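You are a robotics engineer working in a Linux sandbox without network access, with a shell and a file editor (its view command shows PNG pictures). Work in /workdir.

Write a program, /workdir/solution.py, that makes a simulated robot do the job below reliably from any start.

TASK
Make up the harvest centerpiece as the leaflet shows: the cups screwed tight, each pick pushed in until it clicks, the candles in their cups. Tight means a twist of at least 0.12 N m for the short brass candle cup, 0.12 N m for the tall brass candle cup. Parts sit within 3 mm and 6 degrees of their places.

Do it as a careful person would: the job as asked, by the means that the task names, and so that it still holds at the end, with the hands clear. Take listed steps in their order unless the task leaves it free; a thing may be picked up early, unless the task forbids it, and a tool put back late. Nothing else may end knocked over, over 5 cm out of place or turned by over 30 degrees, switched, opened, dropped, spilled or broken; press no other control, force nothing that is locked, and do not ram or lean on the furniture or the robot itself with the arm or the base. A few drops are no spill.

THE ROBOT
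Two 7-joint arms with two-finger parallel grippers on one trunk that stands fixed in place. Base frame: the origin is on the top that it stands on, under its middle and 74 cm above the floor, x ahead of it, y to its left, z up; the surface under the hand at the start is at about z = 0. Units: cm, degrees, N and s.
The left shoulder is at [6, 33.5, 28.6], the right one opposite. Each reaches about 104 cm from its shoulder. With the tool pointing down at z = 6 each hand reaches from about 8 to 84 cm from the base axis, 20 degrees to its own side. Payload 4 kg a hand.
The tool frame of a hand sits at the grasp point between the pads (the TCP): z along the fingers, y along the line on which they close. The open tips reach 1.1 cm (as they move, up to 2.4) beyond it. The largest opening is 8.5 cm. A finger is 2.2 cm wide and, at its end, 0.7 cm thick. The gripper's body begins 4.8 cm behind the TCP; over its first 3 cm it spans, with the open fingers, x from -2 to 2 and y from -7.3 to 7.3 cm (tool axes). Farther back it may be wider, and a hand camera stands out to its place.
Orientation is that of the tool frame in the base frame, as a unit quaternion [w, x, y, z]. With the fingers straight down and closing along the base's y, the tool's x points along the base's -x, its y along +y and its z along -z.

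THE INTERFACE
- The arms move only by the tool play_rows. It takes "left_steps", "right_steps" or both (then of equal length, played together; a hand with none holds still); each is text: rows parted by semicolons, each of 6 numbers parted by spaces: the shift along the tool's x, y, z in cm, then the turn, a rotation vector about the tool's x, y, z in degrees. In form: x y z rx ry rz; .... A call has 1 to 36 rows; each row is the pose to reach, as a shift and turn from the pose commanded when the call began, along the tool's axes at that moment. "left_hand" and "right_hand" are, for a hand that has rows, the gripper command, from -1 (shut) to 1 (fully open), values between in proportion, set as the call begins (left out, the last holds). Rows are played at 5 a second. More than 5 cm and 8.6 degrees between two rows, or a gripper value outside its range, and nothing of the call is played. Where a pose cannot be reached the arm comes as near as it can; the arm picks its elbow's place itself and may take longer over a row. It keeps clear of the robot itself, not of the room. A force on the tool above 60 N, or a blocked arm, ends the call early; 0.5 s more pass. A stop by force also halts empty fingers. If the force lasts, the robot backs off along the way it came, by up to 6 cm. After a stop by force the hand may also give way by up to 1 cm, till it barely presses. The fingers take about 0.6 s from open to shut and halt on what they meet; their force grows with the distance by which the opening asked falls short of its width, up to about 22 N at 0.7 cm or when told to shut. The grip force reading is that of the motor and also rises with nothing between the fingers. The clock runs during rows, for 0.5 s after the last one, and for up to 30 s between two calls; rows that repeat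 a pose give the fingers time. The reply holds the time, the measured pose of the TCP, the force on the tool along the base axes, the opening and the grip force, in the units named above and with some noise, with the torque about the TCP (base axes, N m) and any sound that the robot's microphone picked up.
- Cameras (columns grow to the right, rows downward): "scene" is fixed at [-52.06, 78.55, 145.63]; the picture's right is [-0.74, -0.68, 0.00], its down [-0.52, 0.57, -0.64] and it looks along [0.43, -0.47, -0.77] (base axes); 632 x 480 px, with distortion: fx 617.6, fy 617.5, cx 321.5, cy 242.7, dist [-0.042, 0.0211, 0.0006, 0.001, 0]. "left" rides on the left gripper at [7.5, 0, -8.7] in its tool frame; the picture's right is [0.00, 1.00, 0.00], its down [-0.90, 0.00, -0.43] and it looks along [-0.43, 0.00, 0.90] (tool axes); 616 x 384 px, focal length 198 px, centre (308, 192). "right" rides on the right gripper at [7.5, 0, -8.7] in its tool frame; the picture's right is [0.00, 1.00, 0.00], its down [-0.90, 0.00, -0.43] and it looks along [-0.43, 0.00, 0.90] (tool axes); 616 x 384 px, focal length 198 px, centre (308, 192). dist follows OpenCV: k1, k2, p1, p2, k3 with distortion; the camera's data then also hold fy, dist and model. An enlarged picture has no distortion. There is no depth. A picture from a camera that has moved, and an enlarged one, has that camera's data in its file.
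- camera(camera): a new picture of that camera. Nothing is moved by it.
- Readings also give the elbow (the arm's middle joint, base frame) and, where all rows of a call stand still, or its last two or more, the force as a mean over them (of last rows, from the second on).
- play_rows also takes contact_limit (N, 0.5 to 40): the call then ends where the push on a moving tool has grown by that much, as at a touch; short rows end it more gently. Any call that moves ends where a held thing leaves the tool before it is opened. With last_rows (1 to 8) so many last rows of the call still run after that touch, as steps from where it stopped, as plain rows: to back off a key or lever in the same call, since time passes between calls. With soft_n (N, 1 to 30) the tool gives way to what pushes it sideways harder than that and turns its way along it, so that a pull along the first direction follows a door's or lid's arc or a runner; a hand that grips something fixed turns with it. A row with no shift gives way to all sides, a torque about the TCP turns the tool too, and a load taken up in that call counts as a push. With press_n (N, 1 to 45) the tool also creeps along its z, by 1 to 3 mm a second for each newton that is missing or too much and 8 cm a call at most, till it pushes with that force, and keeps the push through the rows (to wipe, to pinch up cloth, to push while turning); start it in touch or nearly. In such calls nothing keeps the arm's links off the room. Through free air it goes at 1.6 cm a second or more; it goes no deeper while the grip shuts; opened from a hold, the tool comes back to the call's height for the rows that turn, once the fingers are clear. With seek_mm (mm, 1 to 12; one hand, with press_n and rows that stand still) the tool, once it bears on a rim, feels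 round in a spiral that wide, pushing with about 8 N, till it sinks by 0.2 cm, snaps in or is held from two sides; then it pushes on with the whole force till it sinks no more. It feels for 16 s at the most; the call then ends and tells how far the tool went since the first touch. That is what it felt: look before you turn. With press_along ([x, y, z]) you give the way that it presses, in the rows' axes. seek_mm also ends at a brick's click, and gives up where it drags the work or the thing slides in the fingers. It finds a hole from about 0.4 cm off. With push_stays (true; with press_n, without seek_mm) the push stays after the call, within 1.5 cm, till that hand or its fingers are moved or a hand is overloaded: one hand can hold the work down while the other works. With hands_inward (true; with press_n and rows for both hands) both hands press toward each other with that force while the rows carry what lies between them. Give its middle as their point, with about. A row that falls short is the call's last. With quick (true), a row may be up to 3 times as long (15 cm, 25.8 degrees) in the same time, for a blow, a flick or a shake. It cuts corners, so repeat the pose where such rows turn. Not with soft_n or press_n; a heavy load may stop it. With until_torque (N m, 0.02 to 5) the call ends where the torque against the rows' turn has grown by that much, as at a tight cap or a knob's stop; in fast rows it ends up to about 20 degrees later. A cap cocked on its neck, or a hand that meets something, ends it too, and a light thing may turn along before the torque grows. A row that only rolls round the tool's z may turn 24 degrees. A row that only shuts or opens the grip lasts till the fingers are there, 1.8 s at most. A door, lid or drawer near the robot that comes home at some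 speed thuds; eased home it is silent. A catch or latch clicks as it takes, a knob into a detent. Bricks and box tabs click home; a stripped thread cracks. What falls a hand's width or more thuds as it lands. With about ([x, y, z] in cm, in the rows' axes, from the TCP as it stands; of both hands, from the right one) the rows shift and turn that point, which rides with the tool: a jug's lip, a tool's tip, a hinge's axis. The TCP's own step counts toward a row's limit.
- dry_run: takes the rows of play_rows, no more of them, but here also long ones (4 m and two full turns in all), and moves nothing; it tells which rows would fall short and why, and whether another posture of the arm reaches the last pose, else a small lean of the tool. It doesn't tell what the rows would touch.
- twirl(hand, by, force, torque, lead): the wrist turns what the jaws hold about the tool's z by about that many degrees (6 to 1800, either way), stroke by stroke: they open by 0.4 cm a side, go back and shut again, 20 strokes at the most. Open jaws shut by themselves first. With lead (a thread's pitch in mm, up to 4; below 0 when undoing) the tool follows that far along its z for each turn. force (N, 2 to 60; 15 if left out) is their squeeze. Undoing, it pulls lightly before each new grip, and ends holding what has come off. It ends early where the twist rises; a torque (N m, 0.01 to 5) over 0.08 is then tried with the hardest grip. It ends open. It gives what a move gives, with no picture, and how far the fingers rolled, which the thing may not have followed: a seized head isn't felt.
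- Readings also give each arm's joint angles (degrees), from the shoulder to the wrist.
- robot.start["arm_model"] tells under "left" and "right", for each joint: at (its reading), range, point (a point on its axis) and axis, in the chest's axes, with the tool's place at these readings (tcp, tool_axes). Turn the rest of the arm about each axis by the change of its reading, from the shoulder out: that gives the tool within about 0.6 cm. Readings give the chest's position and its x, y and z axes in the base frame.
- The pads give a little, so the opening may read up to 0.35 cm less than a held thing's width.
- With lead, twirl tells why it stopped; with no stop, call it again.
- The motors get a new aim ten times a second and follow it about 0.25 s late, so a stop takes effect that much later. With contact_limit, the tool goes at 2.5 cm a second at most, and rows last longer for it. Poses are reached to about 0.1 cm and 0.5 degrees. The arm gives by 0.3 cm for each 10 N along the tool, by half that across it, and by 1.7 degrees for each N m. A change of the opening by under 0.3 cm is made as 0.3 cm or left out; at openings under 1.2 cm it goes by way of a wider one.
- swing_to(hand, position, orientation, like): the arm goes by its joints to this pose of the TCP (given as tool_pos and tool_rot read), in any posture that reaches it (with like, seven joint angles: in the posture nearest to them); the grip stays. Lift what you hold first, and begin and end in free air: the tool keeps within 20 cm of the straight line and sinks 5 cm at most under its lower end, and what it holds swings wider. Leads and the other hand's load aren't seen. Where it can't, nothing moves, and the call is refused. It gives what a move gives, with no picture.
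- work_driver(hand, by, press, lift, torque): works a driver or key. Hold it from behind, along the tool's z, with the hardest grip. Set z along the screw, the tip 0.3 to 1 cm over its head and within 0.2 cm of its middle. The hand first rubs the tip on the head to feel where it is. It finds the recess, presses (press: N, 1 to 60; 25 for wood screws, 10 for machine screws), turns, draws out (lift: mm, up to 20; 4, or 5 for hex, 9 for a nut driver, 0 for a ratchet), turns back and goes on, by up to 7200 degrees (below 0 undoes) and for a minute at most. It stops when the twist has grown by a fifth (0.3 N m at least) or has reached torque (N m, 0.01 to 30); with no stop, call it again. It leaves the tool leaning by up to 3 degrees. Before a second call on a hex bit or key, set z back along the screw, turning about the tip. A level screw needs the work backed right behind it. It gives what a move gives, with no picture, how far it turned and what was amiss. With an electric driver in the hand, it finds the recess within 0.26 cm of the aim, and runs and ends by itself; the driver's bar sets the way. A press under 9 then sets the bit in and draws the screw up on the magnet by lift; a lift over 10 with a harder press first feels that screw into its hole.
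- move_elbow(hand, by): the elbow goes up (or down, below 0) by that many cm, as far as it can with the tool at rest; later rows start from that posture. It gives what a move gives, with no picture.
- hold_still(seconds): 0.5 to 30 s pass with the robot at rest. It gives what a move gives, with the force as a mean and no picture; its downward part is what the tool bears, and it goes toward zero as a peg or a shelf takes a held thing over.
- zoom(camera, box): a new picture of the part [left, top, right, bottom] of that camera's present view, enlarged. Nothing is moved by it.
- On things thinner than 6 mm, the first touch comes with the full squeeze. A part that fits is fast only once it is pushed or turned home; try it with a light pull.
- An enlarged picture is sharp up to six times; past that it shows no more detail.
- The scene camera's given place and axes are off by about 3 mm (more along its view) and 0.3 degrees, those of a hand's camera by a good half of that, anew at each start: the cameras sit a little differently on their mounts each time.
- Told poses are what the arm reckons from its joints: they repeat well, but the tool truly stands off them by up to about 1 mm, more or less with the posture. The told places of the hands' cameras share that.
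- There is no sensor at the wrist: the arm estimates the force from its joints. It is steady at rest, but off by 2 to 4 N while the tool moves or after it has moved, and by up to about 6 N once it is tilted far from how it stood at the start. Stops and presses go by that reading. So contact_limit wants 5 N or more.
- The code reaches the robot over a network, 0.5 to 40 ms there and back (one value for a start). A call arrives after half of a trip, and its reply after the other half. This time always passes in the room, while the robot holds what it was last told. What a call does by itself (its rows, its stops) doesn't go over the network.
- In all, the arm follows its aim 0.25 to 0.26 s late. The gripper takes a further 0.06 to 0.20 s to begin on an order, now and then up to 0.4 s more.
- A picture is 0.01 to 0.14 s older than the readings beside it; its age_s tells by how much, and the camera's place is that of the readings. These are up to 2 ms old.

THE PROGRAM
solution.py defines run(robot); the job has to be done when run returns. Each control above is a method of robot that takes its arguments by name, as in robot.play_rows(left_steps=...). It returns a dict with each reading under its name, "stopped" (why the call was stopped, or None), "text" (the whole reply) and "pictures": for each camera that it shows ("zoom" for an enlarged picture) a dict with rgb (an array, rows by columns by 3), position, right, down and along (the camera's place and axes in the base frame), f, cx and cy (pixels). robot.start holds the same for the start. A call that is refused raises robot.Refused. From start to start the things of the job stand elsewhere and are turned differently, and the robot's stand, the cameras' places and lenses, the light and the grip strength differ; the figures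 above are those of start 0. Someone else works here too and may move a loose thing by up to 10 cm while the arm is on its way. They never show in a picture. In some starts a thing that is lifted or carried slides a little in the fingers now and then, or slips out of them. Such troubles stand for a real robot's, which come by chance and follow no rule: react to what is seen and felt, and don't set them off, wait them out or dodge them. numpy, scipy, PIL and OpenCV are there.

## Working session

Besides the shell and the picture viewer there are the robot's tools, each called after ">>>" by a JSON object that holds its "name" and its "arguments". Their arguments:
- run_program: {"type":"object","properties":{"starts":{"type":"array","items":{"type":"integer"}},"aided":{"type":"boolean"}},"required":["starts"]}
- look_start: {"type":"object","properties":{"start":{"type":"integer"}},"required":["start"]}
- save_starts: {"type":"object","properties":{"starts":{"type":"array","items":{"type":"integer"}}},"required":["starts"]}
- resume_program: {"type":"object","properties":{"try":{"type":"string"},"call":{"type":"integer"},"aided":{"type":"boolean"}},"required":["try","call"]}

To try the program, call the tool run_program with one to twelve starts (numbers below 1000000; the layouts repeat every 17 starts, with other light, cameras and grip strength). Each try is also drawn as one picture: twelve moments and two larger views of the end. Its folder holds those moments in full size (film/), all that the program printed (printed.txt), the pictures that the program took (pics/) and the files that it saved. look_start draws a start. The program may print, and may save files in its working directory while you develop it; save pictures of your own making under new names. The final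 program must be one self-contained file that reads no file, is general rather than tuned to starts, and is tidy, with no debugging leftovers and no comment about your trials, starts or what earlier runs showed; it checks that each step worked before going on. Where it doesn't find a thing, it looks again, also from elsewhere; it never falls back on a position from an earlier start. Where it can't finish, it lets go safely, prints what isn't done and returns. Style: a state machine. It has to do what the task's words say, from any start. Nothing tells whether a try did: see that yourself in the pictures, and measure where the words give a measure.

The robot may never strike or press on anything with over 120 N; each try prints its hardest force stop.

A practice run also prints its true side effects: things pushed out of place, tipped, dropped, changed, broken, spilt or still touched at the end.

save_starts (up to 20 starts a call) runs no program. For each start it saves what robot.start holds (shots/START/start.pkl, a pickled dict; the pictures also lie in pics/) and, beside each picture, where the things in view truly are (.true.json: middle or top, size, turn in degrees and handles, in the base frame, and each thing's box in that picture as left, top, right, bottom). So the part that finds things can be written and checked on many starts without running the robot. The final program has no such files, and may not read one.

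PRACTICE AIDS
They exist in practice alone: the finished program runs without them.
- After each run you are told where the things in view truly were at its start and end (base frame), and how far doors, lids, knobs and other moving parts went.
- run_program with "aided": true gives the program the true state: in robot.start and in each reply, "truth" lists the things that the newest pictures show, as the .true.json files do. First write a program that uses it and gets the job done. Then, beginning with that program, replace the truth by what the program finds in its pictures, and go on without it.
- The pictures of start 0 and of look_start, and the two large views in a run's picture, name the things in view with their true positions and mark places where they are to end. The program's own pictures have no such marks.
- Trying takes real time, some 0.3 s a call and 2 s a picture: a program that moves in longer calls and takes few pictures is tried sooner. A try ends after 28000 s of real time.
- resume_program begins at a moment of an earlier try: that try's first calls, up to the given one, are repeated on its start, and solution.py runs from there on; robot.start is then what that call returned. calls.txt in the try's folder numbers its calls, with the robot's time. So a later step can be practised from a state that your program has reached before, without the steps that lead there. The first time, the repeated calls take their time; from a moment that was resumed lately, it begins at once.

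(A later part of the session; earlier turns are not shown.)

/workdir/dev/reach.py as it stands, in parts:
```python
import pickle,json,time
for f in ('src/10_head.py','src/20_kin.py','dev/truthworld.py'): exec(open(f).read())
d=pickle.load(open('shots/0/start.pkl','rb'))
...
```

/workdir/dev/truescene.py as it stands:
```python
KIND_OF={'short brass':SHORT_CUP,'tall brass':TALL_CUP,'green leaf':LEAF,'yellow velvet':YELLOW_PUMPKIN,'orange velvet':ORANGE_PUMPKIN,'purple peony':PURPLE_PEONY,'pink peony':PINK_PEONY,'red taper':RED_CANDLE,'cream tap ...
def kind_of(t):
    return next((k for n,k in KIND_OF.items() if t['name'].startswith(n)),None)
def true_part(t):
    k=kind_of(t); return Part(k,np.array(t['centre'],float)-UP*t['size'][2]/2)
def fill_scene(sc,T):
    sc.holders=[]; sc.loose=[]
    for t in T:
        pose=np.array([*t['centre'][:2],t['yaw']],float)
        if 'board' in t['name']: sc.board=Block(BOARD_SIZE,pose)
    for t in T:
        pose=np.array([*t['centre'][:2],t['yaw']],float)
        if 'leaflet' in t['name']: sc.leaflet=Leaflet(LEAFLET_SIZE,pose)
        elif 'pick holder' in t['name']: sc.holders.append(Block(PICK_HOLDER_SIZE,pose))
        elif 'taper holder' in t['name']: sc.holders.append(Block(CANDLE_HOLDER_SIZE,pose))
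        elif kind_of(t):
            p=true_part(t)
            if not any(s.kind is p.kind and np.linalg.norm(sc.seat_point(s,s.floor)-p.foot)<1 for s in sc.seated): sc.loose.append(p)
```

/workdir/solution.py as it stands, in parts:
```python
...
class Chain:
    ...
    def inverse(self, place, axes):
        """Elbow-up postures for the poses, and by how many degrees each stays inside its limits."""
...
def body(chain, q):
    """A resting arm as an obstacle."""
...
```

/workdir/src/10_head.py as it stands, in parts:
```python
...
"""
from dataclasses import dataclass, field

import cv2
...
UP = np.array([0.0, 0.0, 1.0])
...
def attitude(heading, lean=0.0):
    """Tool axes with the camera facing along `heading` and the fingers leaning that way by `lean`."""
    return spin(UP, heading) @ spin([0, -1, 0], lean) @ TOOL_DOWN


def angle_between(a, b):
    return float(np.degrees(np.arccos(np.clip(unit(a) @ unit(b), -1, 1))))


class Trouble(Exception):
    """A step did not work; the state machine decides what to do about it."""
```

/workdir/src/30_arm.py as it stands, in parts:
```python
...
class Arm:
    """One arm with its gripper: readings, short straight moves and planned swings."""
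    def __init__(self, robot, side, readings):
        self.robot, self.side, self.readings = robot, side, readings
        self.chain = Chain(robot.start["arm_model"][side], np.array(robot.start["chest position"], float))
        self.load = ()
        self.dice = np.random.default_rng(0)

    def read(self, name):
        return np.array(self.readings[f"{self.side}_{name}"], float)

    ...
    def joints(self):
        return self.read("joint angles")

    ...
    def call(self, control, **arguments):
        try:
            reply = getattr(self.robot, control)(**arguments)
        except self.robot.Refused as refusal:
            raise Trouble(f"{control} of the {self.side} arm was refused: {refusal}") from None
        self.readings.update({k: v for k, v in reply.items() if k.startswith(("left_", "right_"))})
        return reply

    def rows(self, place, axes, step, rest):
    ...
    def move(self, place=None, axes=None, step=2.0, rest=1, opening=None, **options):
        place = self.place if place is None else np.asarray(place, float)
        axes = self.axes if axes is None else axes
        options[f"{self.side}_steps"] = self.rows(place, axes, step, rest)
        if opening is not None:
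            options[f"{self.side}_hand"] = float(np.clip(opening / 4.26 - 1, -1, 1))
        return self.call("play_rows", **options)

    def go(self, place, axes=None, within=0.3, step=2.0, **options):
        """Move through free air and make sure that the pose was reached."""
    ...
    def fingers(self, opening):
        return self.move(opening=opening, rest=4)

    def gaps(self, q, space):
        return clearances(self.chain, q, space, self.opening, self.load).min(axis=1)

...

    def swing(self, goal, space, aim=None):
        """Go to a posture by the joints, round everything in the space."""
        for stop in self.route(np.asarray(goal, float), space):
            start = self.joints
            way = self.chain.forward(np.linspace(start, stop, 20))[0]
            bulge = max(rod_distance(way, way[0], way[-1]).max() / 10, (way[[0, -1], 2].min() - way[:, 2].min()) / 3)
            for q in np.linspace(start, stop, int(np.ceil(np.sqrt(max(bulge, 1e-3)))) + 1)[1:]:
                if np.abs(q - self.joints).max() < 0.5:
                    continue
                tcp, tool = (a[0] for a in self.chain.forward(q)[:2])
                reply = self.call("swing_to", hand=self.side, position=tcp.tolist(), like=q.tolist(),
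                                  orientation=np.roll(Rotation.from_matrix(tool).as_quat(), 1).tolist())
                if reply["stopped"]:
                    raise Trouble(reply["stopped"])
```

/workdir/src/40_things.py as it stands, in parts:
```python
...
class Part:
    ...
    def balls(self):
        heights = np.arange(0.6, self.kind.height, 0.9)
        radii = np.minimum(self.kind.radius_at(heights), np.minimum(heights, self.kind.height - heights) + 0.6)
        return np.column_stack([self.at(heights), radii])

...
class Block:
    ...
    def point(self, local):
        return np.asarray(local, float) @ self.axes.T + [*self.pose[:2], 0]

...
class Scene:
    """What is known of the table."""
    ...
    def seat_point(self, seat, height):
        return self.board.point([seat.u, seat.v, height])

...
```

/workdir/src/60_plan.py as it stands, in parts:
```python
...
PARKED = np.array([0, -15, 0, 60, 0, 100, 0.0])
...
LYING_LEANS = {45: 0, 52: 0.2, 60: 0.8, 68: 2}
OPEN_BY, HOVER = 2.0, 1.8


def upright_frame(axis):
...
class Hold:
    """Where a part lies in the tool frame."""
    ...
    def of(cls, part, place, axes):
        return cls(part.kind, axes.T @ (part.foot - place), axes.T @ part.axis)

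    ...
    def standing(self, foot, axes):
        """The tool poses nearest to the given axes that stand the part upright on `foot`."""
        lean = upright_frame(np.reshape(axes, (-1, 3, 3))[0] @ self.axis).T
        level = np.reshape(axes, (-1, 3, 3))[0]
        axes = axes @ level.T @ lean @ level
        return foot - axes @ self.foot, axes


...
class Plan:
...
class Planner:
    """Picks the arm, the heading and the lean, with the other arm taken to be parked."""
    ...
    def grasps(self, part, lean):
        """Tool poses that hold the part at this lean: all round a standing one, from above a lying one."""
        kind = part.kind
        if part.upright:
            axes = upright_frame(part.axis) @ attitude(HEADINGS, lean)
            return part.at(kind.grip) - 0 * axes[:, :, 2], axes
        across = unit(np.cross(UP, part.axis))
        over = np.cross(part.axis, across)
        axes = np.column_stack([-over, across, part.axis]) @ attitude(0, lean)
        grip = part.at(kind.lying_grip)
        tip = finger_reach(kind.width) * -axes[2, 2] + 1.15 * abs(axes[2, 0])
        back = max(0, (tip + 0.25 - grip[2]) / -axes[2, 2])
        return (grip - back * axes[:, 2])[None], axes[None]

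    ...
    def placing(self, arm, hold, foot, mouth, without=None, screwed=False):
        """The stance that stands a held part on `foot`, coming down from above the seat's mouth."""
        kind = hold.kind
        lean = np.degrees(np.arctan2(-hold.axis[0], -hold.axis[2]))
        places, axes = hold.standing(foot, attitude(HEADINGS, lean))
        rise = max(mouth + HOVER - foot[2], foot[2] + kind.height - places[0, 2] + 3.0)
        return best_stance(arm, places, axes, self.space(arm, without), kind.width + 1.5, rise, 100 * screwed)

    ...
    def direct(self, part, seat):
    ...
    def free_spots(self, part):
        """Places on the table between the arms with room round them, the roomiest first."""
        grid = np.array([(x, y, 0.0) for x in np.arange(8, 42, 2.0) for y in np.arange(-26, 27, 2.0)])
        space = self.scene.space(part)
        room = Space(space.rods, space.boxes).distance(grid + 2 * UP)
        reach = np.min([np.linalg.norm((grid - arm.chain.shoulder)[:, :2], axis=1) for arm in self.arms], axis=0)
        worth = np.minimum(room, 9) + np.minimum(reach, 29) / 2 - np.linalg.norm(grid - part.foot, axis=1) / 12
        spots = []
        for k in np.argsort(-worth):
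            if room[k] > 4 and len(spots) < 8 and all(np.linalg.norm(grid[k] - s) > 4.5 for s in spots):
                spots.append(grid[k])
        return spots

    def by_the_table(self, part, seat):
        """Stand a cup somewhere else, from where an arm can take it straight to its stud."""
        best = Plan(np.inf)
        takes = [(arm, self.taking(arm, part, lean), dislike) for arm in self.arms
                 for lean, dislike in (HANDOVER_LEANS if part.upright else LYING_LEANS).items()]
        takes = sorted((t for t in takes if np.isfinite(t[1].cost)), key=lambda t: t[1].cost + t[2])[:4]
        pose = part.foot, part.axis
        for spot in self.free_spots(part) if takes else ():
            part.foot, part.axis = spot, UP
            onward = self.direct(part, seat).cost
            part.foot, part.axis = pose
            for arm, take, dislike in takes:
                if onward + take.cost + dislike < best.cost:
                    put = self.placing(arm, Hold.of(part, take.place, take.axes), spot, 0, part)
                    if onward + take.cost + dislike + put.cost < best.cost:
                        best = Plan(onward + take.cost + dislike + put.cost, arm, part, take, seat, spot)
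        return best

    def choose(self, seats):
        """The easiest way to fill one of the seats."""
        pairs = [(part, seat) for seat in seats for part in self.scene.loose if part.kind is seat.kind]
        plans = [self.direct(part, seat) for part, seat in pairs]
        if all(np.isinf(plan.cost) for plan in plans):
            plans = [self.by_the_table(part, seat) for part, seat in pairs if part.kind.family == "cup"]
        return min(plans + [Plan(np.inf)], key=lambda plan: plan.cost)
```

```bash
cd /workdir; python3 - <<'EOF'
import re
p='src/60_plan.py'; s=open(p).read()
s=s.replace('''        plans = [self.direct(part, seat) for part, seat in pairs]
        if all(np.isinf(plan.cost) for plan in plans):
            plans = [self.by_the_table(part, seat) for part, seat in pairs if part.kind.family == "cup"]
        return min(plans + [Plan(np.inf)], key=lambda plan: plan.cost)
''','''        plans = [Plan(np.inf)] + [self.direct(part, seat) for part, seat in pairs]
        if all(plan.cost > CRAMPED for plan in plans):
            plans += [self.by_the_table(part, seat) for part, seat in pairs if part.kind.family == "cup"]
        return min(plans, key=lambda plan: plan.cost)
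''')
s=s.replace("OPEN_BY, HOVER = 2.0, 1.8\n","OPEN_BY, HOVER = 2.0, 1.8\nCRAMPED, DETOUR = 5.5, 2.0\n")
s=s.replace("onward = self.direct(part, seat).cost\n","onward = self.direct(part, seat).cost + DETOUR\n")
s=s.replace("np.arange(8, 42, 2.0) for y in np.arange(-26, 27, 2.0)","np.arange(8, 40, 2.0) for y in np.arange(-22, 23, 2.0)")
s=s.replace("part.at(kind.grip) - 0 * axes[:, :, 2], axes","np.tile(part.at(kind.grip), (len(axes), 1)), axes")
open(p,'w').write(s)
p='src/10_head.py'; s=open(p).read()
s=s.replace("from dataclasses import dataclass, field\n","from collections import Counter\nfrom dataclasses import dataclass, field\nfrom enum import Enum, auto\n")
open(p,'w').write(s)
p='src/30_arm.py'; s=open(p).read()
s=s.replace('''        self.load = ()
''','''        self.load, self.heard = (), ""
''')
s=s.replace('''k.startswith(("left_", "right_"))})
''','''k.startswith(("left_", "right_"))})
        self.heard += "".join(line for line in reply["text"].splitlines() if line.startswith("heard"))
''')
s=s.replace("def swing(self, goal, space, aim=None):","def swing(self, goal, space):")
open(p,'w').write(s)
EOF
grep -n "heard" runs/012_start0/printed.txt | head -2 | cut -c1-400
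cat > src/80_job.py <<'EOF'


# ---------------------------------------------------------------- the state machine

class State(Enum):
    SURVEY = auto()
    CHOOSE = auto()
    APPROACH = auto()
    GRASP = auto()
    CARRY = auto()
    AIM = auto()
    SET_DOWN = auto()
    SCREW = auto()
    CLICK = auto()
    STAND = auto()
    RELEASE = auto()
    CHECK = auto()
    RECOVER = auto()
    FINISH = auto()


LOOKOUTS = {"left": (((24, 50, 35), 170), ((26, 20, 35), -120)), "right": (((24, 2, 35), 150), ((24, -22, 35), -150))}
TWIST = 0.22
MOST_TROUBLES = 4


class Job:
    """Each state is a method that does one step, checks it and names the next state."""

    def __init__(self, robot):
        readings = dict(robot.start)
        self.arms = [Arm(robot, side, readings) for side in ("left", "right")]
        self.scene = Scene()
        self.planner = Planner(self.arms, self.scene)
        self.sight = Sight(self.arms, self.scene)
        self.plan, self.hold, self.put = None, None, None
        self.troubles = Counter()

    def run(self):
        state = State.SURVEY
        while state is not None:
            try:
                state = getattr(self, state.name.lower())()
            except Trouble as trouble:
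                print(f"{state.name.lower()}: {trouble}")
                self.troubles[self.plan and self.plan.seat] += 1
                state = None if state is State.FINISH else State.FINISH if self.troubles[None] > 3 else State.RECOVER

    @property
    def arm(self):
        return self.plan.arm

    def other(self, arm):
        return next(a for a in self.arms if a is not arm)

    def space(self, arm):
        return self.scene.space() + body(self.other(arm).chain, self.other(arm).joints)

    def park(self, arm):
        goal = np.append(PARKED[:6], np.clip(arm.joints[6], -120, 120))
        if np.abs(goal - arm.joints).max() > 3:
            arm.swing(goal, self.space(arm))

    def reach(self, arm, stance):
        """Bring the hand to the top of a stance's way down."""
        self.park(self.other(arm))
        arm.swing(stance.posture, self.space(arm))
        arm.go(stance.place + stance.rise * UP, stance.axes)

    def held_foot(self):
        return self.hold.part(self.arm.place, self.arm.axes).foot

    def take_hold(self, hold):
        self.hold = hold
        self.arm.load = [tuple(ball) for ball in Part(hold.kind, hold.foot, hold.axis).balls()]

    def open_seats(self):
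        """The seats of the earliest leaflet picture that is not yet done."""
        empty = [s for s in SEATS if s not in self.scene.seated and self.troubles[s] < MOST_TROUBLES]
        cups = [s.u for s in self.scene.seated if s.kind.family == "cup"]
        empty = [s for s in empty if s.kind.family != "candle" or s.u in cups]
        return [s for s in empty if s.stage == empty[0].stage]

    def survey(self):
        """Look over the whole table with both hand cameras."""
        views = []
        if self.scene.board is None:
            for arm in self.arms:
                arm.go(np.append(arm.place[:2], max(arm.place[2], 34)), within=2, step=4)
        for arm in self.arms:
            self.park(self.other(arm))
            if arm.opening < 8:
                arm.fingers(8.5)
            for place, heading in LOOKOUTS[arm.side]:
                arm.swing(arm.chain.inverse(place, attitude(heading))[0][0], self.space(arm))
                views += self.sight.overview(arm)
        self.sight.read_table(views)
        for arm in self.arms[::-1]:
            if not self.sight.calibrated(arm):
                self.calibrate(arm)
        return State.CHOOSE

    def calibrate(self, arm):
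        """Roll the camera round over the board to learn how it sits on the hand."""
        self.park(self.other(arm))
        spots = self.scene.board.point([(u, v, 21) for u in (0, -4, 4, 8) for v in (0, 4)])
        postures = [arm.chain.inverse(spot, attitude(0))[0][0] for spot in spots]
        rolls = [np.array([np.append(q[:6], roll) for roll in (-100, 0, 100)]) for q in postures]
        rolls = max(rolls, key=lambda q: min(arm.gaps(q, self.space(arm)).min(), 3, (143 - q[0, 3]) / 2))
        views = []
        for posture in sorted(rolls, key=lambda q: -q[6] * arm.joints[6]):
            arm.swing(posture, self.space(arm))
            views.append(self.sight.board_view(arm))
        self.sight.calibrate(arm, views)

    def choose(self):
        seats = self.open_seats()
        if not seats:
            return State.FINISH
        self.plan = self.planner.choose(seats)
        if np.isinf(self.plan.cost):
            self.plan.seat = seats[0]
            raise Trouble(f"no {seats[0].kind.name} is seen within reach")
        return State.APPROACH

    def approach(self):
        """Hover over the part and measure where it is now."""
        part, take = self.plan.part, self.plan.take
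        self.arm.fingers(part.kind.width + OPEN_BY)
        self.reach(self.arm, take)
        expected = part.at(part.kind.grip)
        self.sight.locate(self.arm, part)
        shift = part.at(part.kind.grip) - expected
        if np.linalg.norm(shift) > 0.8:
            return State.CHOOSE
        take.place = take.place + shift
        return State.GRASP

    def grasp(self):
        arm, part, take = self.arm, self.plan.part, self.plan.take
        arm.go(take.place + take.rise * UP, take.axes, within=0.1)
        arm.go(take.place, take.axes, within=0.06, step=0.5, contact_limit=12)
        arm.fingers(0)
        if abs(arm.opening - part.kind.width) > 0.6:
            raise Trouble(f"the fingers did not close on the {part.kind.name}")
        hold = Hold.of(part, arm.place, arm.axes)
        hold.foot[1] = 0
        self.scene.loose.remove(part)
        self.take_hold(hold)
        arm.go(take.place + take.rise * UP, take.axes, within=0.5, step=1)
        self.take_hold(self.sight.held(arm, hold))
        return State.CARRY

    def goal(self):
        """Where the held part's foot is to end, and the height of the mouth that it has to pass."""
        seat = self.plan.seat
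        if self.plan.spot is not None:
            return self.plan.spot, 0.0
        return self.scene.seat_point(seat, seat.floor), seat.mouth

    def carry(self):
        screwed = self.plan.spot is None and self.hold.kind.family == "cup"
        self.put = self.planner.placing(self.arm, self.hold, *self.goal(), screwed=screwed)
        if np.isinf(self.put.cost):
            raise Trouble(f"the {self.hold.kind.name} can't be placed as it is held")
        self.reach(self.arm, self.put)
        return State.AIM

    def aim(self):
        """Measure the seat and the held part, and line them up."""
        arm = self.arm
        if self.plan.spot is None:
            self.sight.measure_board(arm, self.plan.seat)
        self.take_hold(self.sight.held(arm, self.hold))
        foot, mouth = self.goal()
        place, axes = self.hold.standing(foot, arm.axes)
        self.put.place, self.put.axes = place, axes
        arm.go(place + (mouth + 0.5 - foot[2]) * UP, axes, within=0.04, step=0.6)
        if self.plan.spot is not None:
            return State.SET_DOWN
        return {"cup": State.SCREW, "pick": State.CLICK, "candle": State.STAND}[self.hold.kind.family]

    def press(self, force, **options):
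        return self.arm.move(rest=6, press_n=force, press_along=list(self.arm.axes.T @ -UP), **options)

    def lower(self, height):
        """Lower the held part till its foot is at that height; feel round if it stops on a rim."""
        for _ in range(2):
            self.arm.move(self.put.place + (height - 0.15 - self.goal()[0][2]) * UP, self.put.axes,
                          step=0.3, contact_limit=7)
            if self.held_foot()[2] < height + 0.2:
                return
        self.press(8, seek_mm=5)
        if self.held_foot()[2] > height + 0.25:
            raise Trouble(f"the {self.hold.kind.name} does not go into its seat")

    def set_down(self):
        self.lower(0.0)
        self.scene.loose.append(Part(self.hold.kind, self.held_foot() * [1, 1, 0]))
        return State.RELEASE

    def screw(self):
        """Set the cup on its stud and turn it till the twist rises, then try the twist once more."""
        arm, rolled = self.arm, 0.0
        self.lower(self.plan.seat.floor + THREAD)
        self.press(5)
        for _ in range(5):
            reply = arm.call("twirl", hand=arm.side, by=1300, force=20, torque=TWIST, lead=PITCH)
            turn = abs(reply["fingers rolled"])
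            rolled += turn
            if "twist" in (reply["stopped"] or "") and turn < 45 and rolled > 0.8 * 360 * THREAD * 10 / PITCH:
                return State.RELEASE
            if rolled > 2000:
                break
        raise Trouble(f"the {self.hold.kind.name} does not come tight")

    def click(self):
        """Push the pick in, harder and harder, till it is heard to click."""
        self.arm.heard = ""
        self.lower(self.plan.seat.floor + 0.7)
        for force in (10, 15, 19, 23):
            if "snap" not in self.arm.heard:
                self.press(force)
        if "snap" not in self.arm.heard:
            raise Trouble(f"the {self.hold.kind.name} does not click")
        self.press(9)
        return State.RELEASE

    def stand(self):
        self.lower(self.plan.seat.floor)
        self.press(6)
        return State.RELEASE

    def release(self):
        arm = self.arm
        arm.fingers(self.hold.kind.width + 1.5)
        self.hold, arm.load = None, ()
        if self.plan.spot is None:
            self.scene.seated.append(self.plan.seat)
        arm.go(arm.place + self.put.rise * UP, within=0.5, step=1)
        return State.CHECK

    def check(self):
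        if self.plan.spot is None:
            self.sight.confirm(self.arm, self.plan.seat)
        else:
            self.sight.locate(self.arm, self.scene.loose[-1])
        return State.CHOOSE

    def recover(self):
        for arm in self.arms:
            if arm.place[2] < 20:
                arm.fingers(min(arm.opening + 1.5, 8.5))
                arm.load = ()
                arm.move(arm.place + 6 * UP, step=1)
            arm.load = ()
        self.hold = None
        return State.SURVEY

    def finish(self):
        for arm in self.arms:
            self.park(arm)
        missing = [seat.kind.name for seat in SEATS if seat not in self.scene.seated]
        print("not done: " + ", ".join(missing) if missing else "the centerpiece is done")


def run(robot):
    Job(robot).run()
EOF
cat > dev/spy.py <<'EOF'


# ================= DEV ONLY: logging wrapper
import pickle,time,sys
class Spy:
    def __init__(s,robot):
        s.robot=robot; s.start=robot.start; s.Refused=robot.Refused; s.n=0; s.f=open('log.txt','w'); s.job=None
        s.last={}; s.T=[]; s.tag=''
        s.merge(robot.start.get('truth',[]))
    def merge(s,truth):
        for name in {t['name'] for t in truth}:
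            new=[t for t in truth if t['name']==name]; old=[t for t in s.T if t['name']==name]
            n=2 if any(k in name for k in('short','cream','green')) else 1
            old.sort(key=lambda o:-min(np.linalg.norm(np.array(o['centre'])-t['centre']) for t in new))
            keep=[o for o in old[:n-len(new)] if len(old)==n or min(np.linalg.norm(np.array(o['centre'])-t['centre']) for t in new)>1]
            s.T=[t for t in s.T if t['name']!=name]+new+keep
    def log(s,*a): print(*a,file=s.f,flush=True)
    def __getattr__(s,name):
        fn=getattr(s.robot,name)
        def call(**kw):
            st=[]; fr=sys._getframe(1)
            while fr:
                if type(fr.f_locals.get('self')).__name__ in('Job','Sight') and fr.f_code.co_name!='run': st.append(fr.f_code.co_name)
                fr=fr.f_back
            st='.'.join(st[::-1]); side=kw.get('hand') or kw.get('camera') or ('left' if 'left_steps' in kw else 'right')
            try: rep=fn(**kw)
            except s.Refused as e: s.log('REFUSED',st,name,side,e); raise
            s.n+=1; s.last.update({k:v for k,v in rep.items() if k.startswith(('left_','right_'))})
            if 'truth' in rep: s.truth=rep['truth']; s.merge(rep['truth'])
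            o={k:v for k,v in kw.items() if k in('contact_limit','press_n','seek_mm','by','left_hand','right_hand')}
            g=lambda k:np.round(s.last.get(f'{side}_{k}',0),2).tolist()
            if name in('zoom','camera'):
                c=dict(next(iter(rep['pictures'].values()))); c['png']=cv2.imencode('.png',c.pop('rgb')[...,::-1])[1].tobytes()
                j=s.job; h=j and j.hold; pl=j and j.plan
                c.update(truth=rep.get('truth'),all=list(s.T),side=side,state=st,box=kw.get('box'),readings=dict(s.start,pictures=None,**{k:v for k,v in s.last.items()}),
                         hold=h and (h.kind.name,h.foot,h.axis),seat=pl and pl.seat and SEATS.index(pl.seat),kind=pl and pl.part and pl.part.kind.name,
                         seated=j and [SEATS.index(x) for x in j.scene.seated])
                pickle.dump(c,open('p%04d.pkl'%s.n,'wb')); s.log(s.n,rep.get('time_s'),st,name,side,s.held(side)); return rep
            extra=' | '.join(l for l in rep['text'].split('\n') if l.startswith(('heard','stopped','fingers','strokes','the ')))
            s.log(s.n,rep.get('time_s'),st,name,side,o or '','p',g('tool_pos'),'w',g('width'),'F',g('contact_force'),'q',np.round(g('joint angles')).astype(int).tolist(),extra[:200],s.held(side))
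            return rep
        return call
    def held(s,side):
        j=s.job
        if not(j and j.hold and j.arm.side==side and s.T): return ''
        p=np.array(s.last[side+'_tool_pos']); R=Rotation.from_quat(np.roll(s.last[side+'_tool_rot'],-1)).as_matrix()
        c=[t for t in getattr(s,'truth',[]) if kind_of(t) is j.hold.kind]
        if not c: return 'HELD?'
        t=min(c,key=lambda t:np.linalg.norm(t['centre']-p)); mine=j.hold.part(p,R)
        return 'HELD d=%s tilt %s/%.0f'%(np.round(R.T@(t['centre']-mine.at(j.hold.kind.height/2)),2).tolist(),t['tilt'],angle_between(mine.axis,UP))
def run(robot):
    spy=Spy(robot); job=Job(spy); spy.job=job; job.sight.spy=spy
    t0=time.process_time()
    try: job.run()
    finally: print('calls',spy.n,'cpu %.0f'%(time.process_time()-t0),'troubles',sum(job.troubles.values()))
EOF
cat > dev/truesight.py <<'EOF'


# ================= DEV ONLY: sight by truth
CAMP=np.array([7.5,0,-8.7]); CAMA=np.array([-0.4305,0,0.9026]); CAMD=np.array([-0.9026,0,-0.4305])
class Sight:
    def __init__(s,arms,scene): s.arms,s.scene=arms,scene; s.cal=set()
    def zoom(s,arm,P,mag):
        d=np.array(P)-arm.place-arm.axes@CAMP; z=d@arm.axes@CAMA
        u=308+198.2*(d@arm.axes[:,1])/z; v=192+198.2*(d@arm.axes@CAMD)/z; w,h=308/mag,192/mag
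        u=np.clip(u,w,616-w); v=np.clip(v,h,384-h)
        return arm.call('zoom',camera=arm.side,box=[float(u-w),float(v-h),float(u+w),float(v+h)])
    def overview(s,arm):
        arm.call('camera',camera=arm.side); arm.call('zoom',camera=arm.side,box=[154,30,462,222]); return []
    def read_table(s,views):
        s.arms[0].call('camera',camera='scene')
        fill_scene(s.scene,[t for t in s.spy.T if t['tilt']<20])
    def calibrated(s,arm): return arm.side in s.cal
    def board_view(s,arm): return s.zoom(arm,s.scene.board.point([0,0,3]),1.6)
    def calibrate(s,arm,views): s.cal.add(arm.side)
    def near(s,rep,kind,p):
        c=[t for t in rep['truth'] if kind_of(t) is kind]
        return min(c,key=lambda t:np.linalg.norm(t['centre']-p)) if c else None
    def locate(s,arm,part):
        p=part.at(part.kind.height/2); t=s.near(s.zoom(arm,p,2.5),part.kind,p)
        if t is None or np.linalg.norm(t['centre']-p)>1: t=s.near(arm.call('camera',camera=arm.side),part.kind,p)
        if t is None or t['tilt']>20 or np.linalg.norm(t['centre']-p)>11: raise Trouble('not seen')
        if np.linalg.norm(t['centre']-p)>1: print('MOVED',part.kind.name,p.round(1),t['centre'])
        part.foot=true_part(t).foot
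    def held(s,arm,hold):
        mine=hold.part(arm.place,arm.axes); p=mine.at(hold.kind.height/2)
        t=s.near(s.zoom(arm,mine.at(hold.kind.grip*.35),2.2 if hold.kind.family=='candle' else 2.6),hold.kind,p)
        if t is None or np.linalg.norm(t['centre']-p)>3: raise Trouble('lost')
        d=t['centre']-p
        if np.linalg.norm(d)>.2 or t['tilt']>2:
            print('SLID',hold.kind.name,(arm.axes.T@d).round(2),t['tilt']); return Hold.of(Part(hold.kind,mine.foot+d,mine.axis),arm.place,arm.axes)
        return hold
    def measure_board(s,arm,seat):
        rep=s.zoom(arm,s.scene.seat_point(seat,3),1.5)
        for t in rep['truth']:
            if 'board' in t['name']: s.scene.board.pose=np.array([*t['centre'][:2],t['yaw']],float)
    def confirm(s,arm,seat):
        p=s.scene.seat_point(seat,seat.floor+seat.kind.height/2); t=s.near(s.zoom(arm,p,2.2),seat.kind,p)
        s.spy.log('CONFIRM',seat.kind.name,t and (np.round(t['centre']-p,1),t['tilt']))
        if t is None or np.linalg.norm(t['centre']-p)>.45: print('BAD SEAT',seat.kind.name,t and (np.round(t['centre']-p,1),t['tilt']))
EOF
cat > dev/build.sh <<'EOF'
#!/bin/bash
# build.sh true|dev|final
cd /workdir
case $1 in
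true) cat src/[1-4]*.py dev/truescene.py dev/truesight.py src/[6-9]*.py dev/spy.py > solution.py;;
dev) cat src/*.py dev/truescene.py dev/spy.py $2 > solution.py;;
final) cat src/*.py > solution.py;;
esac
python3 -c "import ast;ast.parse(open('solution.py').read())" && wc -l solution.py
EOF
chmod +x dev/build.sh; dev/build.sh true; grep -a "fingers rolled" -r runs/011_start0/printed.txt | head -1 | cut -c1-50
```

```text
12:time_s: 31.8  |tool_pos: [23.95, 4.82, 6.64]  |contact_force: [0.0, 1.4, 15.3]  |mean force: [0.21, 1.12, 13.12]  |torque: [0.05, 0.33, -0.11]  |width: 3.45  |finger_force: 21.6  |heard: snap
24:time_s: 62.6  |tool_pos: [17.07, 11.7, 6.45]  |contact_force: [0.0, 2.2, -1.4]  |torque: [-0.2, 0.22, 0.01]  |width: 4.11  |finger_force: 22.7  |heard: snap  |stopped in row 12 (left hand): the force on the tool changed by as much as was asked; the commanded pose now lies on the row's line, as far along as the tool got
1021 solution.py
time_s: 62.0  |tool_pos: [22.48, 10.69, 6.74]  |co
```

>>> {"name": "run_program", "arguments": {"starts": [1,2,5,10,11,13], "aided": true}}

```text
start 1: the program ran to its end; ended at 11 s after 8 calls; force stops 0; side effects: none; picture: runs/014_start1/film.png
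truly, at the start (base frame, cm): centerpiece board middle [23.7, 19.1, 1.9], turned -105.0 degrees; cream taper candle middle [25.5, -10.4, 7.4], turned -116.0 degrees; red taper candle middle [23.0, -15.4, 7.4], turned -116.0 degrees; cream taper candle middle [28.0, -5.4, 7.4], turned -116.0 degrees; short brass candle cup middle [5.1, 8.1, 2.1], turned -56.0 degrees; tall brass candle cup middle [1.5, -16.3, 3.3], turned -115.0 degrees; short brass candle cup middle [9.4, -5.9, 2.1], turned -85.0 degrees; orange velvet pumpkin pick middle [25.5, 48.1, 4.3], turned -88.0 degrees; pink peony pick middle [18.5, 54.7, 4.0], turned -88.0 degrees; yellow velvet pumpkin pick middle [25.3, 54.9, 4.3], turned -88.0 degrees; purple peony pick middle [18.7, 47.9, 4.0], turned -88.0 degrees; green leaf pick middle [32.1, 55.1, 5.2], turned -88.0 degrees; green leaf pick middle [32.3, 48.3, 5.2], turned -88.0 degrees; centerpiece leaflet middle [50.0, 13.9, 13.3], turned -77.0 degrees; taper holder middle [25.5, -10.4, 1.3], turned -116.0 degrees; pick holder middle [25.4, 51.5, 1.4], turned -88.0 degrees
truly, at the end (base frame, cm): centerpiece board middle [23.7, 19.1, 1.9], turned -105.0 degrees; cream taper candle middle [25.5, -10.4, 7.4], turned -116.0 degrees; red taper candle middle [23.0, -15.4, 7.4], turned -116.0 degrees; cream taper candle middle [28.0, -5.4, 7.4], turned -116.0 degrees; short brass candle cup middle [5.1, 8.1, 2.1], turned -56.0 degrees; tall brass candle cup middle [1.5, -16.3, 3.3], turned -115.0 degrees; short brass candle cup middle [9.4, -5.9, 2.1], turned -85.0 degrees; orange velvet pumpkin pick middle [25.5, 48.1, 4.3], turned -88.0 degrees; pink peony pick middle [18.5, 54.7, 4.0], turned -88.0 degrees; yellow velvet pumpkin pick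 middle [25.3, 54.9, 4.3], turned -88.0 degrees; purple peony pick middle [18.7, 47.9, 4.0], turned -88.0 degrees; green leaf pick middle [32.1, 55.1, 5.2], turned -88.0 degrees; green leaf pick middle [32.3, 48.3, 5.2], turned -88.0 degrees; centerpiece leaflet middle [50.0, 13.9, 13.3], turned -77.0 degrees; taper holder middle [25.5, -10.4, 1.3], turned -116.0 degrees; pick holder middle [25.4, 51.5, 1.4], turned -88.0 degrees
survey: no clear way for the right arm
survey: no clear way for the right arm
survey: no clear way for the right arm
survey: no clear way for the right arm
finish: no clear way for the left arm
calls 8 cpu 6 troubles 5

start 2: the program ran to its end; ended at 11 s after 8 calls; force stops 0; side effects: none; picture: runs/014_start2/film.png
truly, at the start (base frame, cm): centerpiece board middle [21.3, 20.1, 1.9], turned -94.0 degrees; cream taper candle middle [23.5, -10.1, 7.4], turned -97.0 degrees; red taper candle middle [22.8, -15.7, 7.4], turned -97.0 degrees; cream taper candle middle [24.2, -4.6, 7.4], turned -97.0 degrees; short brass candle cup middle [15.2, -1.1, 2.1], turned -82.0 degrees; tall brass candle cup middle [6.4, -12.2, 3.3], turned -116.0 degrees; short brass candle cup middle [15.9, -13.3, 2.1], turned -117.0 degrees; orange velvet pumpkin pick middle [19.3, 48.9, 4.3], turned -114.0 degrees; pink peony pick middle [15.9, 57.9, 4.0], turned -114.0 degrees; yellow velvet pumpkin pick middle [22.1, 55.1, 4.3], turned -114.0 degrees; purple peony pick middle [13.1, 51.7, 4.0], turned -114.0 degrees; green leaf pick middle [28.3, 52.2, 5.2], turned -114.0 degrees; green leaf pick middle [25.5, 46.1, 5.2], turned -114.0 degrees; centerpiece leaflet middle [47.5, 10.5, 13.3], turned -103.0 degrees; pick holder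 middle [20.7, 52.0, 1.4], turned -114.0 degrees; taper holder middle [23.5, -10.1, 1.3], turned -97.0 degrees
truly, at the end (base frame, cm): centerpiece board middle [21.3, 20.1, 1.9], turned -94.0 degrees; cream taper candle middle [23.5, -10.1, 7.4], turned -97.0 degrees; red taper candle middle [22.8, -15.7, 7.4], turned -97.0 degrees; cream taper candle middle [24.2, -4.6, 7.4], turned -97.0 degrees; short brass candle cup middle [15.2, -1.1, 2.1], turned -82.0 degrees; tall brass candle cup middle [6.4, -12.2, 3.3], turned -116.0 degrees; short brass candle cup middle [15.9, -13.3, 2.1], turned -117.0 degrees; orange velvet pumpkin pick middle [19.3, 48.9, 4.3], turned -114.0 degrees; pink peony pick middle [15.9, 57.9, 4.0], turned -114.0 degrees; yellow velvet pumpkin pick middle [22.1, 55.1, 4.3], turned -114.0 degrees; purple peony pick middle [13.1, 51.7, 4.0], turned -114.0 degrees; green leaf pick middle [28.3, 52.2, 5.2], turned -114.0 degrees; green leaf pick middle [25.5, 46.1, 5.2], turned -114.0 degrees; centerpiece leaflet middle [47.5, 10.5, 13.3], turned -103.0 degrees; taper holder middle [23.5, -10.1, 1.3], turned -97.0 degrees; pick holder middle [20.7, 52.0, 1.4], turned -114.0 degrees
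survey: no clear way for the right arm
survey: no clear way for the right arm
survey: no clear way for the right arm
survey: no clear way for the right arm
finish: no clear way for the left arm
calls 8 cpu 5 troubles 5

start 5: the program ran to its end; ended at 11 s after 8 calls; force stops 0; side effects: none; picture: runs/014_start5/film.png
truly, at the start (base frame, cm): centerpiece board middle [18.6, 23.2, 1.9], turned -93.0 degrees; cream taper candle middle [27.2, -14.5, 7.4], turned -88.0 degrees; red taper candle middle [27.4, -20.1, 7.4], turned -88.0 degrees; cream taper candle middle [27.1, -8.9, 7.4], turned -88.0 degrees; short brass candle cup middle [14.0, -0.2, 2.1], turned -75.0 degrees; tall brass candle cup middle [20.4, -22.4, 3.3], turned -91.0 degrees; short brass candle cup middle [4.7, -11.1, 2.1], turned -123.0 degrees; orange velvet pumpkin pick middle [27.7, 49.0, 4.3], turned -94.0 degrees; pink peony pick middle [21.4, 56.2, 4.0], turned -94.0 degrees; yellow velvet pumpkin pick middle [28.2, 55.8, 4.3], turned -94.0 degrees; purple peony pick middle [21.0, 49.5, 4.0], turned -94.0 degrees; green leaf pick middle [35.0, 55.3, 5.2], turned -94.0 degrees; green leaf pick middle [34.5, 48.5, 5.2], turned -94.0 degrees; centerpiece leaflet middle [53.4, 17.2, 13.3], turned -90.0 degrees; pick holder middle [28.0, 52.4, 1.4], turned -94.0 degrees; taper holder middle [27.2, -14.5, 1.3], turned -88.0 degrees
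truly, at the end (base frame, cm): centerpiece board middle [18.6, 23.2, 1.9], turned -93.0 degrees; cream taper candle middle [27.2, -14.5, 7.4], turned -88.0 degrees; red taper candle middle [27.4, -20.1, 7.4], turned -88.0 degrees; cream taper candle middle [27.1, -8.9, 7.4], turned -88.0 degrees; short brass candle cup middle [14.0, -0.2, 2.1], turned -75.0 degrees; tall brass candle cup middle [20.4, -22.4, 3.3], turned -91.0 degrees; short brass candle cup middle [4.7, -11.1, 2.1], turned -123.0 degrees; orange velvet pumpkin pick middle [27.7, 49.0, 4.3], turned -94.0 degrees; pink peony pick middle [21.4, 56.2, 4.0], turned -94.0 degrees; yellow velvet pumpkin pick middle [28.2, 55.8, 4.3], turned -94.0 degrees; purple peony pick middle [21.0, 49.5, 4.0], turned -94.0 degrees; green leaf pick middle [35.0, 55.3, 5.2], turned -94.0 degrees; green leaf pick middle [34.5, 48.5, 5.2], turned -94.0 degrees; centerpiece leaflet middle [53.4, 17.2, 13.3], turned -90.0 degrees; pick holder middle [28.0, 52.4, 1.4], turned -94.0 degrees; taper holder middle [27.2, -14.5, 1.3], turned -88.0 degrees
survey: no clear way for the right arm
survey: no clear way for the right arm
survey: no clear way for the right arm
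survey: no clear way for the right arm
finish: no clear way for the left arm
calls 8 cpu 6 troubles 5

start 10: the program ran to its end; ended at 11 s after 8 calls; force stops 0; side effects: none; picture: runs/014_start10/film.png
truly, at the start (base frame, cm): centerpiece board middle [16.5, -0.7, 1.9], turned -86.0 degrees; cream taper candle middle [32.7, -22.9, 7.4], turned -120.0 degrees; red taper candle middle [29.9, -27.8, 7.4], turned -120.0 degrees; cream taper candle middle [35.5, -18.0, 7.4], turned -120.0 degrees; short brass candle cup middle [9.8, -22.5, 2.1], turned -89.0 degrees; tall brass candle cup middle [14.8, -40.8, 3.3], turned -123.0 degrees; short brass candle cup middle [21.9, -30.0, 2.1], turned -90.0 degrees; orange velvet pumpkin pick middle [27.2, 28.4, 4.3], turned -67.0 degrees; pink peony pick middle [18.3, 32.0, 4.0], turned -67.0 degrees; yellow velvet pumpkin pick middle [24.6, 34.6, 4.3], turned -67.0 degrees; green leaf pick middle [30.8, 37.3, 5.2], turned -67.0 degrees; green leaf pick middle [33.4, 31.0, 5.2], turned -67.0 degrees; centerpiece leaflet middle [51.7, -5.5, 13.3], turned -87.0 degrees; taper holder middle [32.7, -22.9, 1.3], turned -120.0 degrees; pick holder middle [25.9, 31.5, 1.4], turned -67.0 degrees
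truly, at the end (base frame, cm): centerpiece board middle [16.5, -0.7, 1.9], turned -86.0 degrees; cream taper candle middle [32.7, -22.9, 7.4], turned -120.0 degrees; red taper candle middle [29.9, -27.8, 7.4], turned -120.0 degrees; cream taper candle middle [35.5, -18.0, 7.4], turned -120.0 degrees; short brass candle cup middle [9.8, -22.5, 2.1], turned -89.0 degrees; tall brass candle cup middle [14.8, -40.8, 3.3], turned -123.0 degrees; short brass candle cup middle [21.9, -30.0, 2.1], turned -90.0 degrees; orange velvet pumpkin pick middle [27.2, 28.4, 4.3], turned -67.0 degrees; pink peony pick middle [18.3, 32.0, 4.0], turned -67.0 degrees; yellow velvet pumpkin pick middle [24.6, 34.6, 4.3], turned -67.0 degrees; green leaf pick middle [30.8, 37.3, 5.2], turned -67.0 degrees; green leaf pick middle [33.4, 31.0, 5.2], turned -67.0 degrees; centerpiece leaflet middle [51.7, -5.5, 13.3], turned -87.0 degrees; taper holder middle [32.7, -22.9, 1.3], turned -120.0 degrees; pick holder middle [25.9, 31.5, 1.4], turned -67.0 degrees
survey: no clear way for the right arm
survey: no clear way for the right arm
survey: no clear way for the right arm
survey: no clear way for the right arm
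finish: no clear way for the left arm
calls 8 cpu 5 troubles 5

start 11: the program ran to its end; ended at 12 s after 8 calls; force stops 0; side effects: none; picture: runs/014_start11/film.png
truly, at the start (base frame, cm): centerpiece board middle [22.0, 23.4, 1.9], turned -93.0 degrees; cream taper candle middle [30.8, -12.4, 7.4], turned -81.0 degrees; red taper candle middle [31.7, -17.9, 7.4], turned -81.0 degrees; cream taper candle middle [30.0, -6.8, 7.4], turned -81.0 degrees; short brass candle cup middle [19.9, -9.1, 2.1], turned -126.0 degrees; tall brass candle cup middle [5.8, -10.9, 3.3], turned -104.0 degrees; short brass candle cup middle [0.6, -10.0, 2.1], turned -83.0 degrees; orange velvet pumpkin pick middle [15.6, 50.2, 4.3], turned -106.0 degrees; pink peony pick middle [11.0, 58.7, 4.0], turned -106.0 degrees; yellow velvet pumpkin pick middle [17.5, 56.8, 4.3], turned -106.0 degrees; purple peony pick middle [9.1, 52.2, 4.0], turned -106.0 degrees; green leaf pick middle [24.1, 54.8, 5.2], turned -106.0 degrees; green leaf pick middle [22.1, 48.3, 5.2], turned -106.0 degrees; centerpiece leaflet middle [48.6, 10.3, 13.3], turned -87.0 degrees; taper holder middle [30.8, -12.4, 1.3], turned -81.0 degrees; pick holder middle [16.6, 53.5, 1.4], turned -106.0 degrees
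truly, at the end (base frame, cm): centerpiece board middle [22.0, 23.4, 1.9], turned -93.0 degrees; cream taper candle middle [30.8, -12.4, 7.4], turned -81.0 degrees; red taper candle middle [31.7, -17.9, 7.4], turned -81.0 degrees; cream taper candle middle [30.0, -6.8, 7.4], turned -81.0 degrees; short brass candle cup middle [19.9, -9.1, 2.1], turned -126.0 degrees; tall brass candle cup middle [5.8, -10.9, 3.3], turned -104.0 degrees; short brass candle cup middle [0.6, -10.0, 2.1], turned -83.0 degrees; orange velvet pumpkin pick middle [15.6, 50.2, 4.3], turned -106.0 degrees; pink peony pick middle [11.0, 58.7, 4.0], turned -106.0 degrees; yellow velvet pumpkin pick middle [17.5, 56.8, 4.3], turned -106.0 degrees; purple peony pick middle [9.1, 52.2, 4.0], turned -106.0 degrees; green leaf pick middle [24.1, 54.8, 5.2], turned -106.0 degrees; green leaf pick middle [22.1, 48.3, 5.2], turned -106.0 degrees; centerpiece leaflet middle [48.6, 10.3, 13.3], turned -87.0 degrees; pick holder middle [16.6, 53.5, 1.4], turned -106.0 degrees; taper holder middle [30.8, -12.4, 1.3], turned -81.0 degrees
survey: no clear way for the right arm
survey: no clear way for the right arm
survey: no clear way for the right arm
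survey: no clear way for the right arm
finish: no clear way for the left arm
calls 8 cpu 6 troubles 5

start 13: the program ran to its end; ended at 11 s after 8 calls; force stops 0; side effects: none; picture: runs/014_start13/film.png
truly, at the start (base frame, cm): centerpiece board middle [21.6, 22.2, 1.9], turned -95.0 degrees; cream taper candle middle [25.0, -6.5, 7.4], turned -77.0 degrees; red taper candle middle [26.2, -12.0, 7.4], turned -77.0 degrees; cream taper candle middle [23.7, -1.1, 7.4], turned -77.0 degrees; short brass candle cup middle [4.7, 8.2, 2.1], turned -53.0 degrees; tall brass candle cup middle [13.7, -19.9, 3.3], turned -74.0 degrees; short brass candle cup middle [10.9, -4.4, 2.1], turned -78.0 degrees; orange velvet pumpkin pick middle [17.0, 48.6, 4.3], turned -97.0 degrees; pink peony pick middle [11.0, 56.2, 4.0], turned -97.0 degrees; yellow velvet pumpkin pick middle [17.8, 55.4, 4.3], turned -97.0 degrees; purple peony pick middle [10.2, 49.4, 4.0], turned -97.0 degrees; green leaf pick middle [24.5, 54.6, 5.2], turned -97.0 degrees; green leaf pick middle [23.8, 47.9, 5.2], turned -97.0 degrees; centerpiece leaflet middle [48.4, 22.3, 13.3], turned -73.0 degrees; pick holder middle [17.4, 52.0, 1.4], turned -97.0 degrees; taper holder middle [25.0, -6.5, 1.3], turned -77.0 degrees
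truly, at the end (base frame, cm): centerpiece board middle [21.6, 22.2, 1.9], turned -95.0 degrees; cream taper candle middle [25.0, -6.5, 7.4], turned -77.0 degrees; red taper candle middle [26.2, -12.0, 7.4], turned -77.0 degrees; cream taper candle middle [23.7, -1.1, 7.4], turned -77.0 degrees; short brass candle cup middle [4.7, 8.2, 2.1], turned -53.0 degrees; tall brass candle cup middle [13.7, -19.9, 3.3], turned -74.0 degrees; short brass candle cup middle [10.9, -4.4, 2.1], turned -78.0 degrees; orange velvet pumpkin pick middle [17.0, 48.6, 4.3], turned -97.0 degrees; pink peony pick middle [11.0, 56.2, 4.0], turned -97.0 degrees; yellow velvet pumpkin pick middle [17.8, 55.4, 4.3], turned -97.0 degrees; purple peony pick middle [10.2, 49.4, 4.0], turned -97.0 degrees; green leaf pick middle [24.5, 54.6, 5.2], turned -97.0 degrees; green leaf pick middle [23.8, 47.9, 5.2], turned -97.0 degrees; centerpiece leaflet middle [48.4, 22.3, 13.3], turned -73.0 degrees; pick holder middle [17.4, 52.0, 1.4], turned -97.0 degrees; taper holder middle [25.0, -6.5, 1.3], turned -77.0 degrees
survey: no clear way for the right arm
survey: no clear way for the right arm
survey: no clear way for the right arm
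survey: no clear way for the right arm
finish: no clear way for the left arm
calls 8 cpu 6 troubles 5
```

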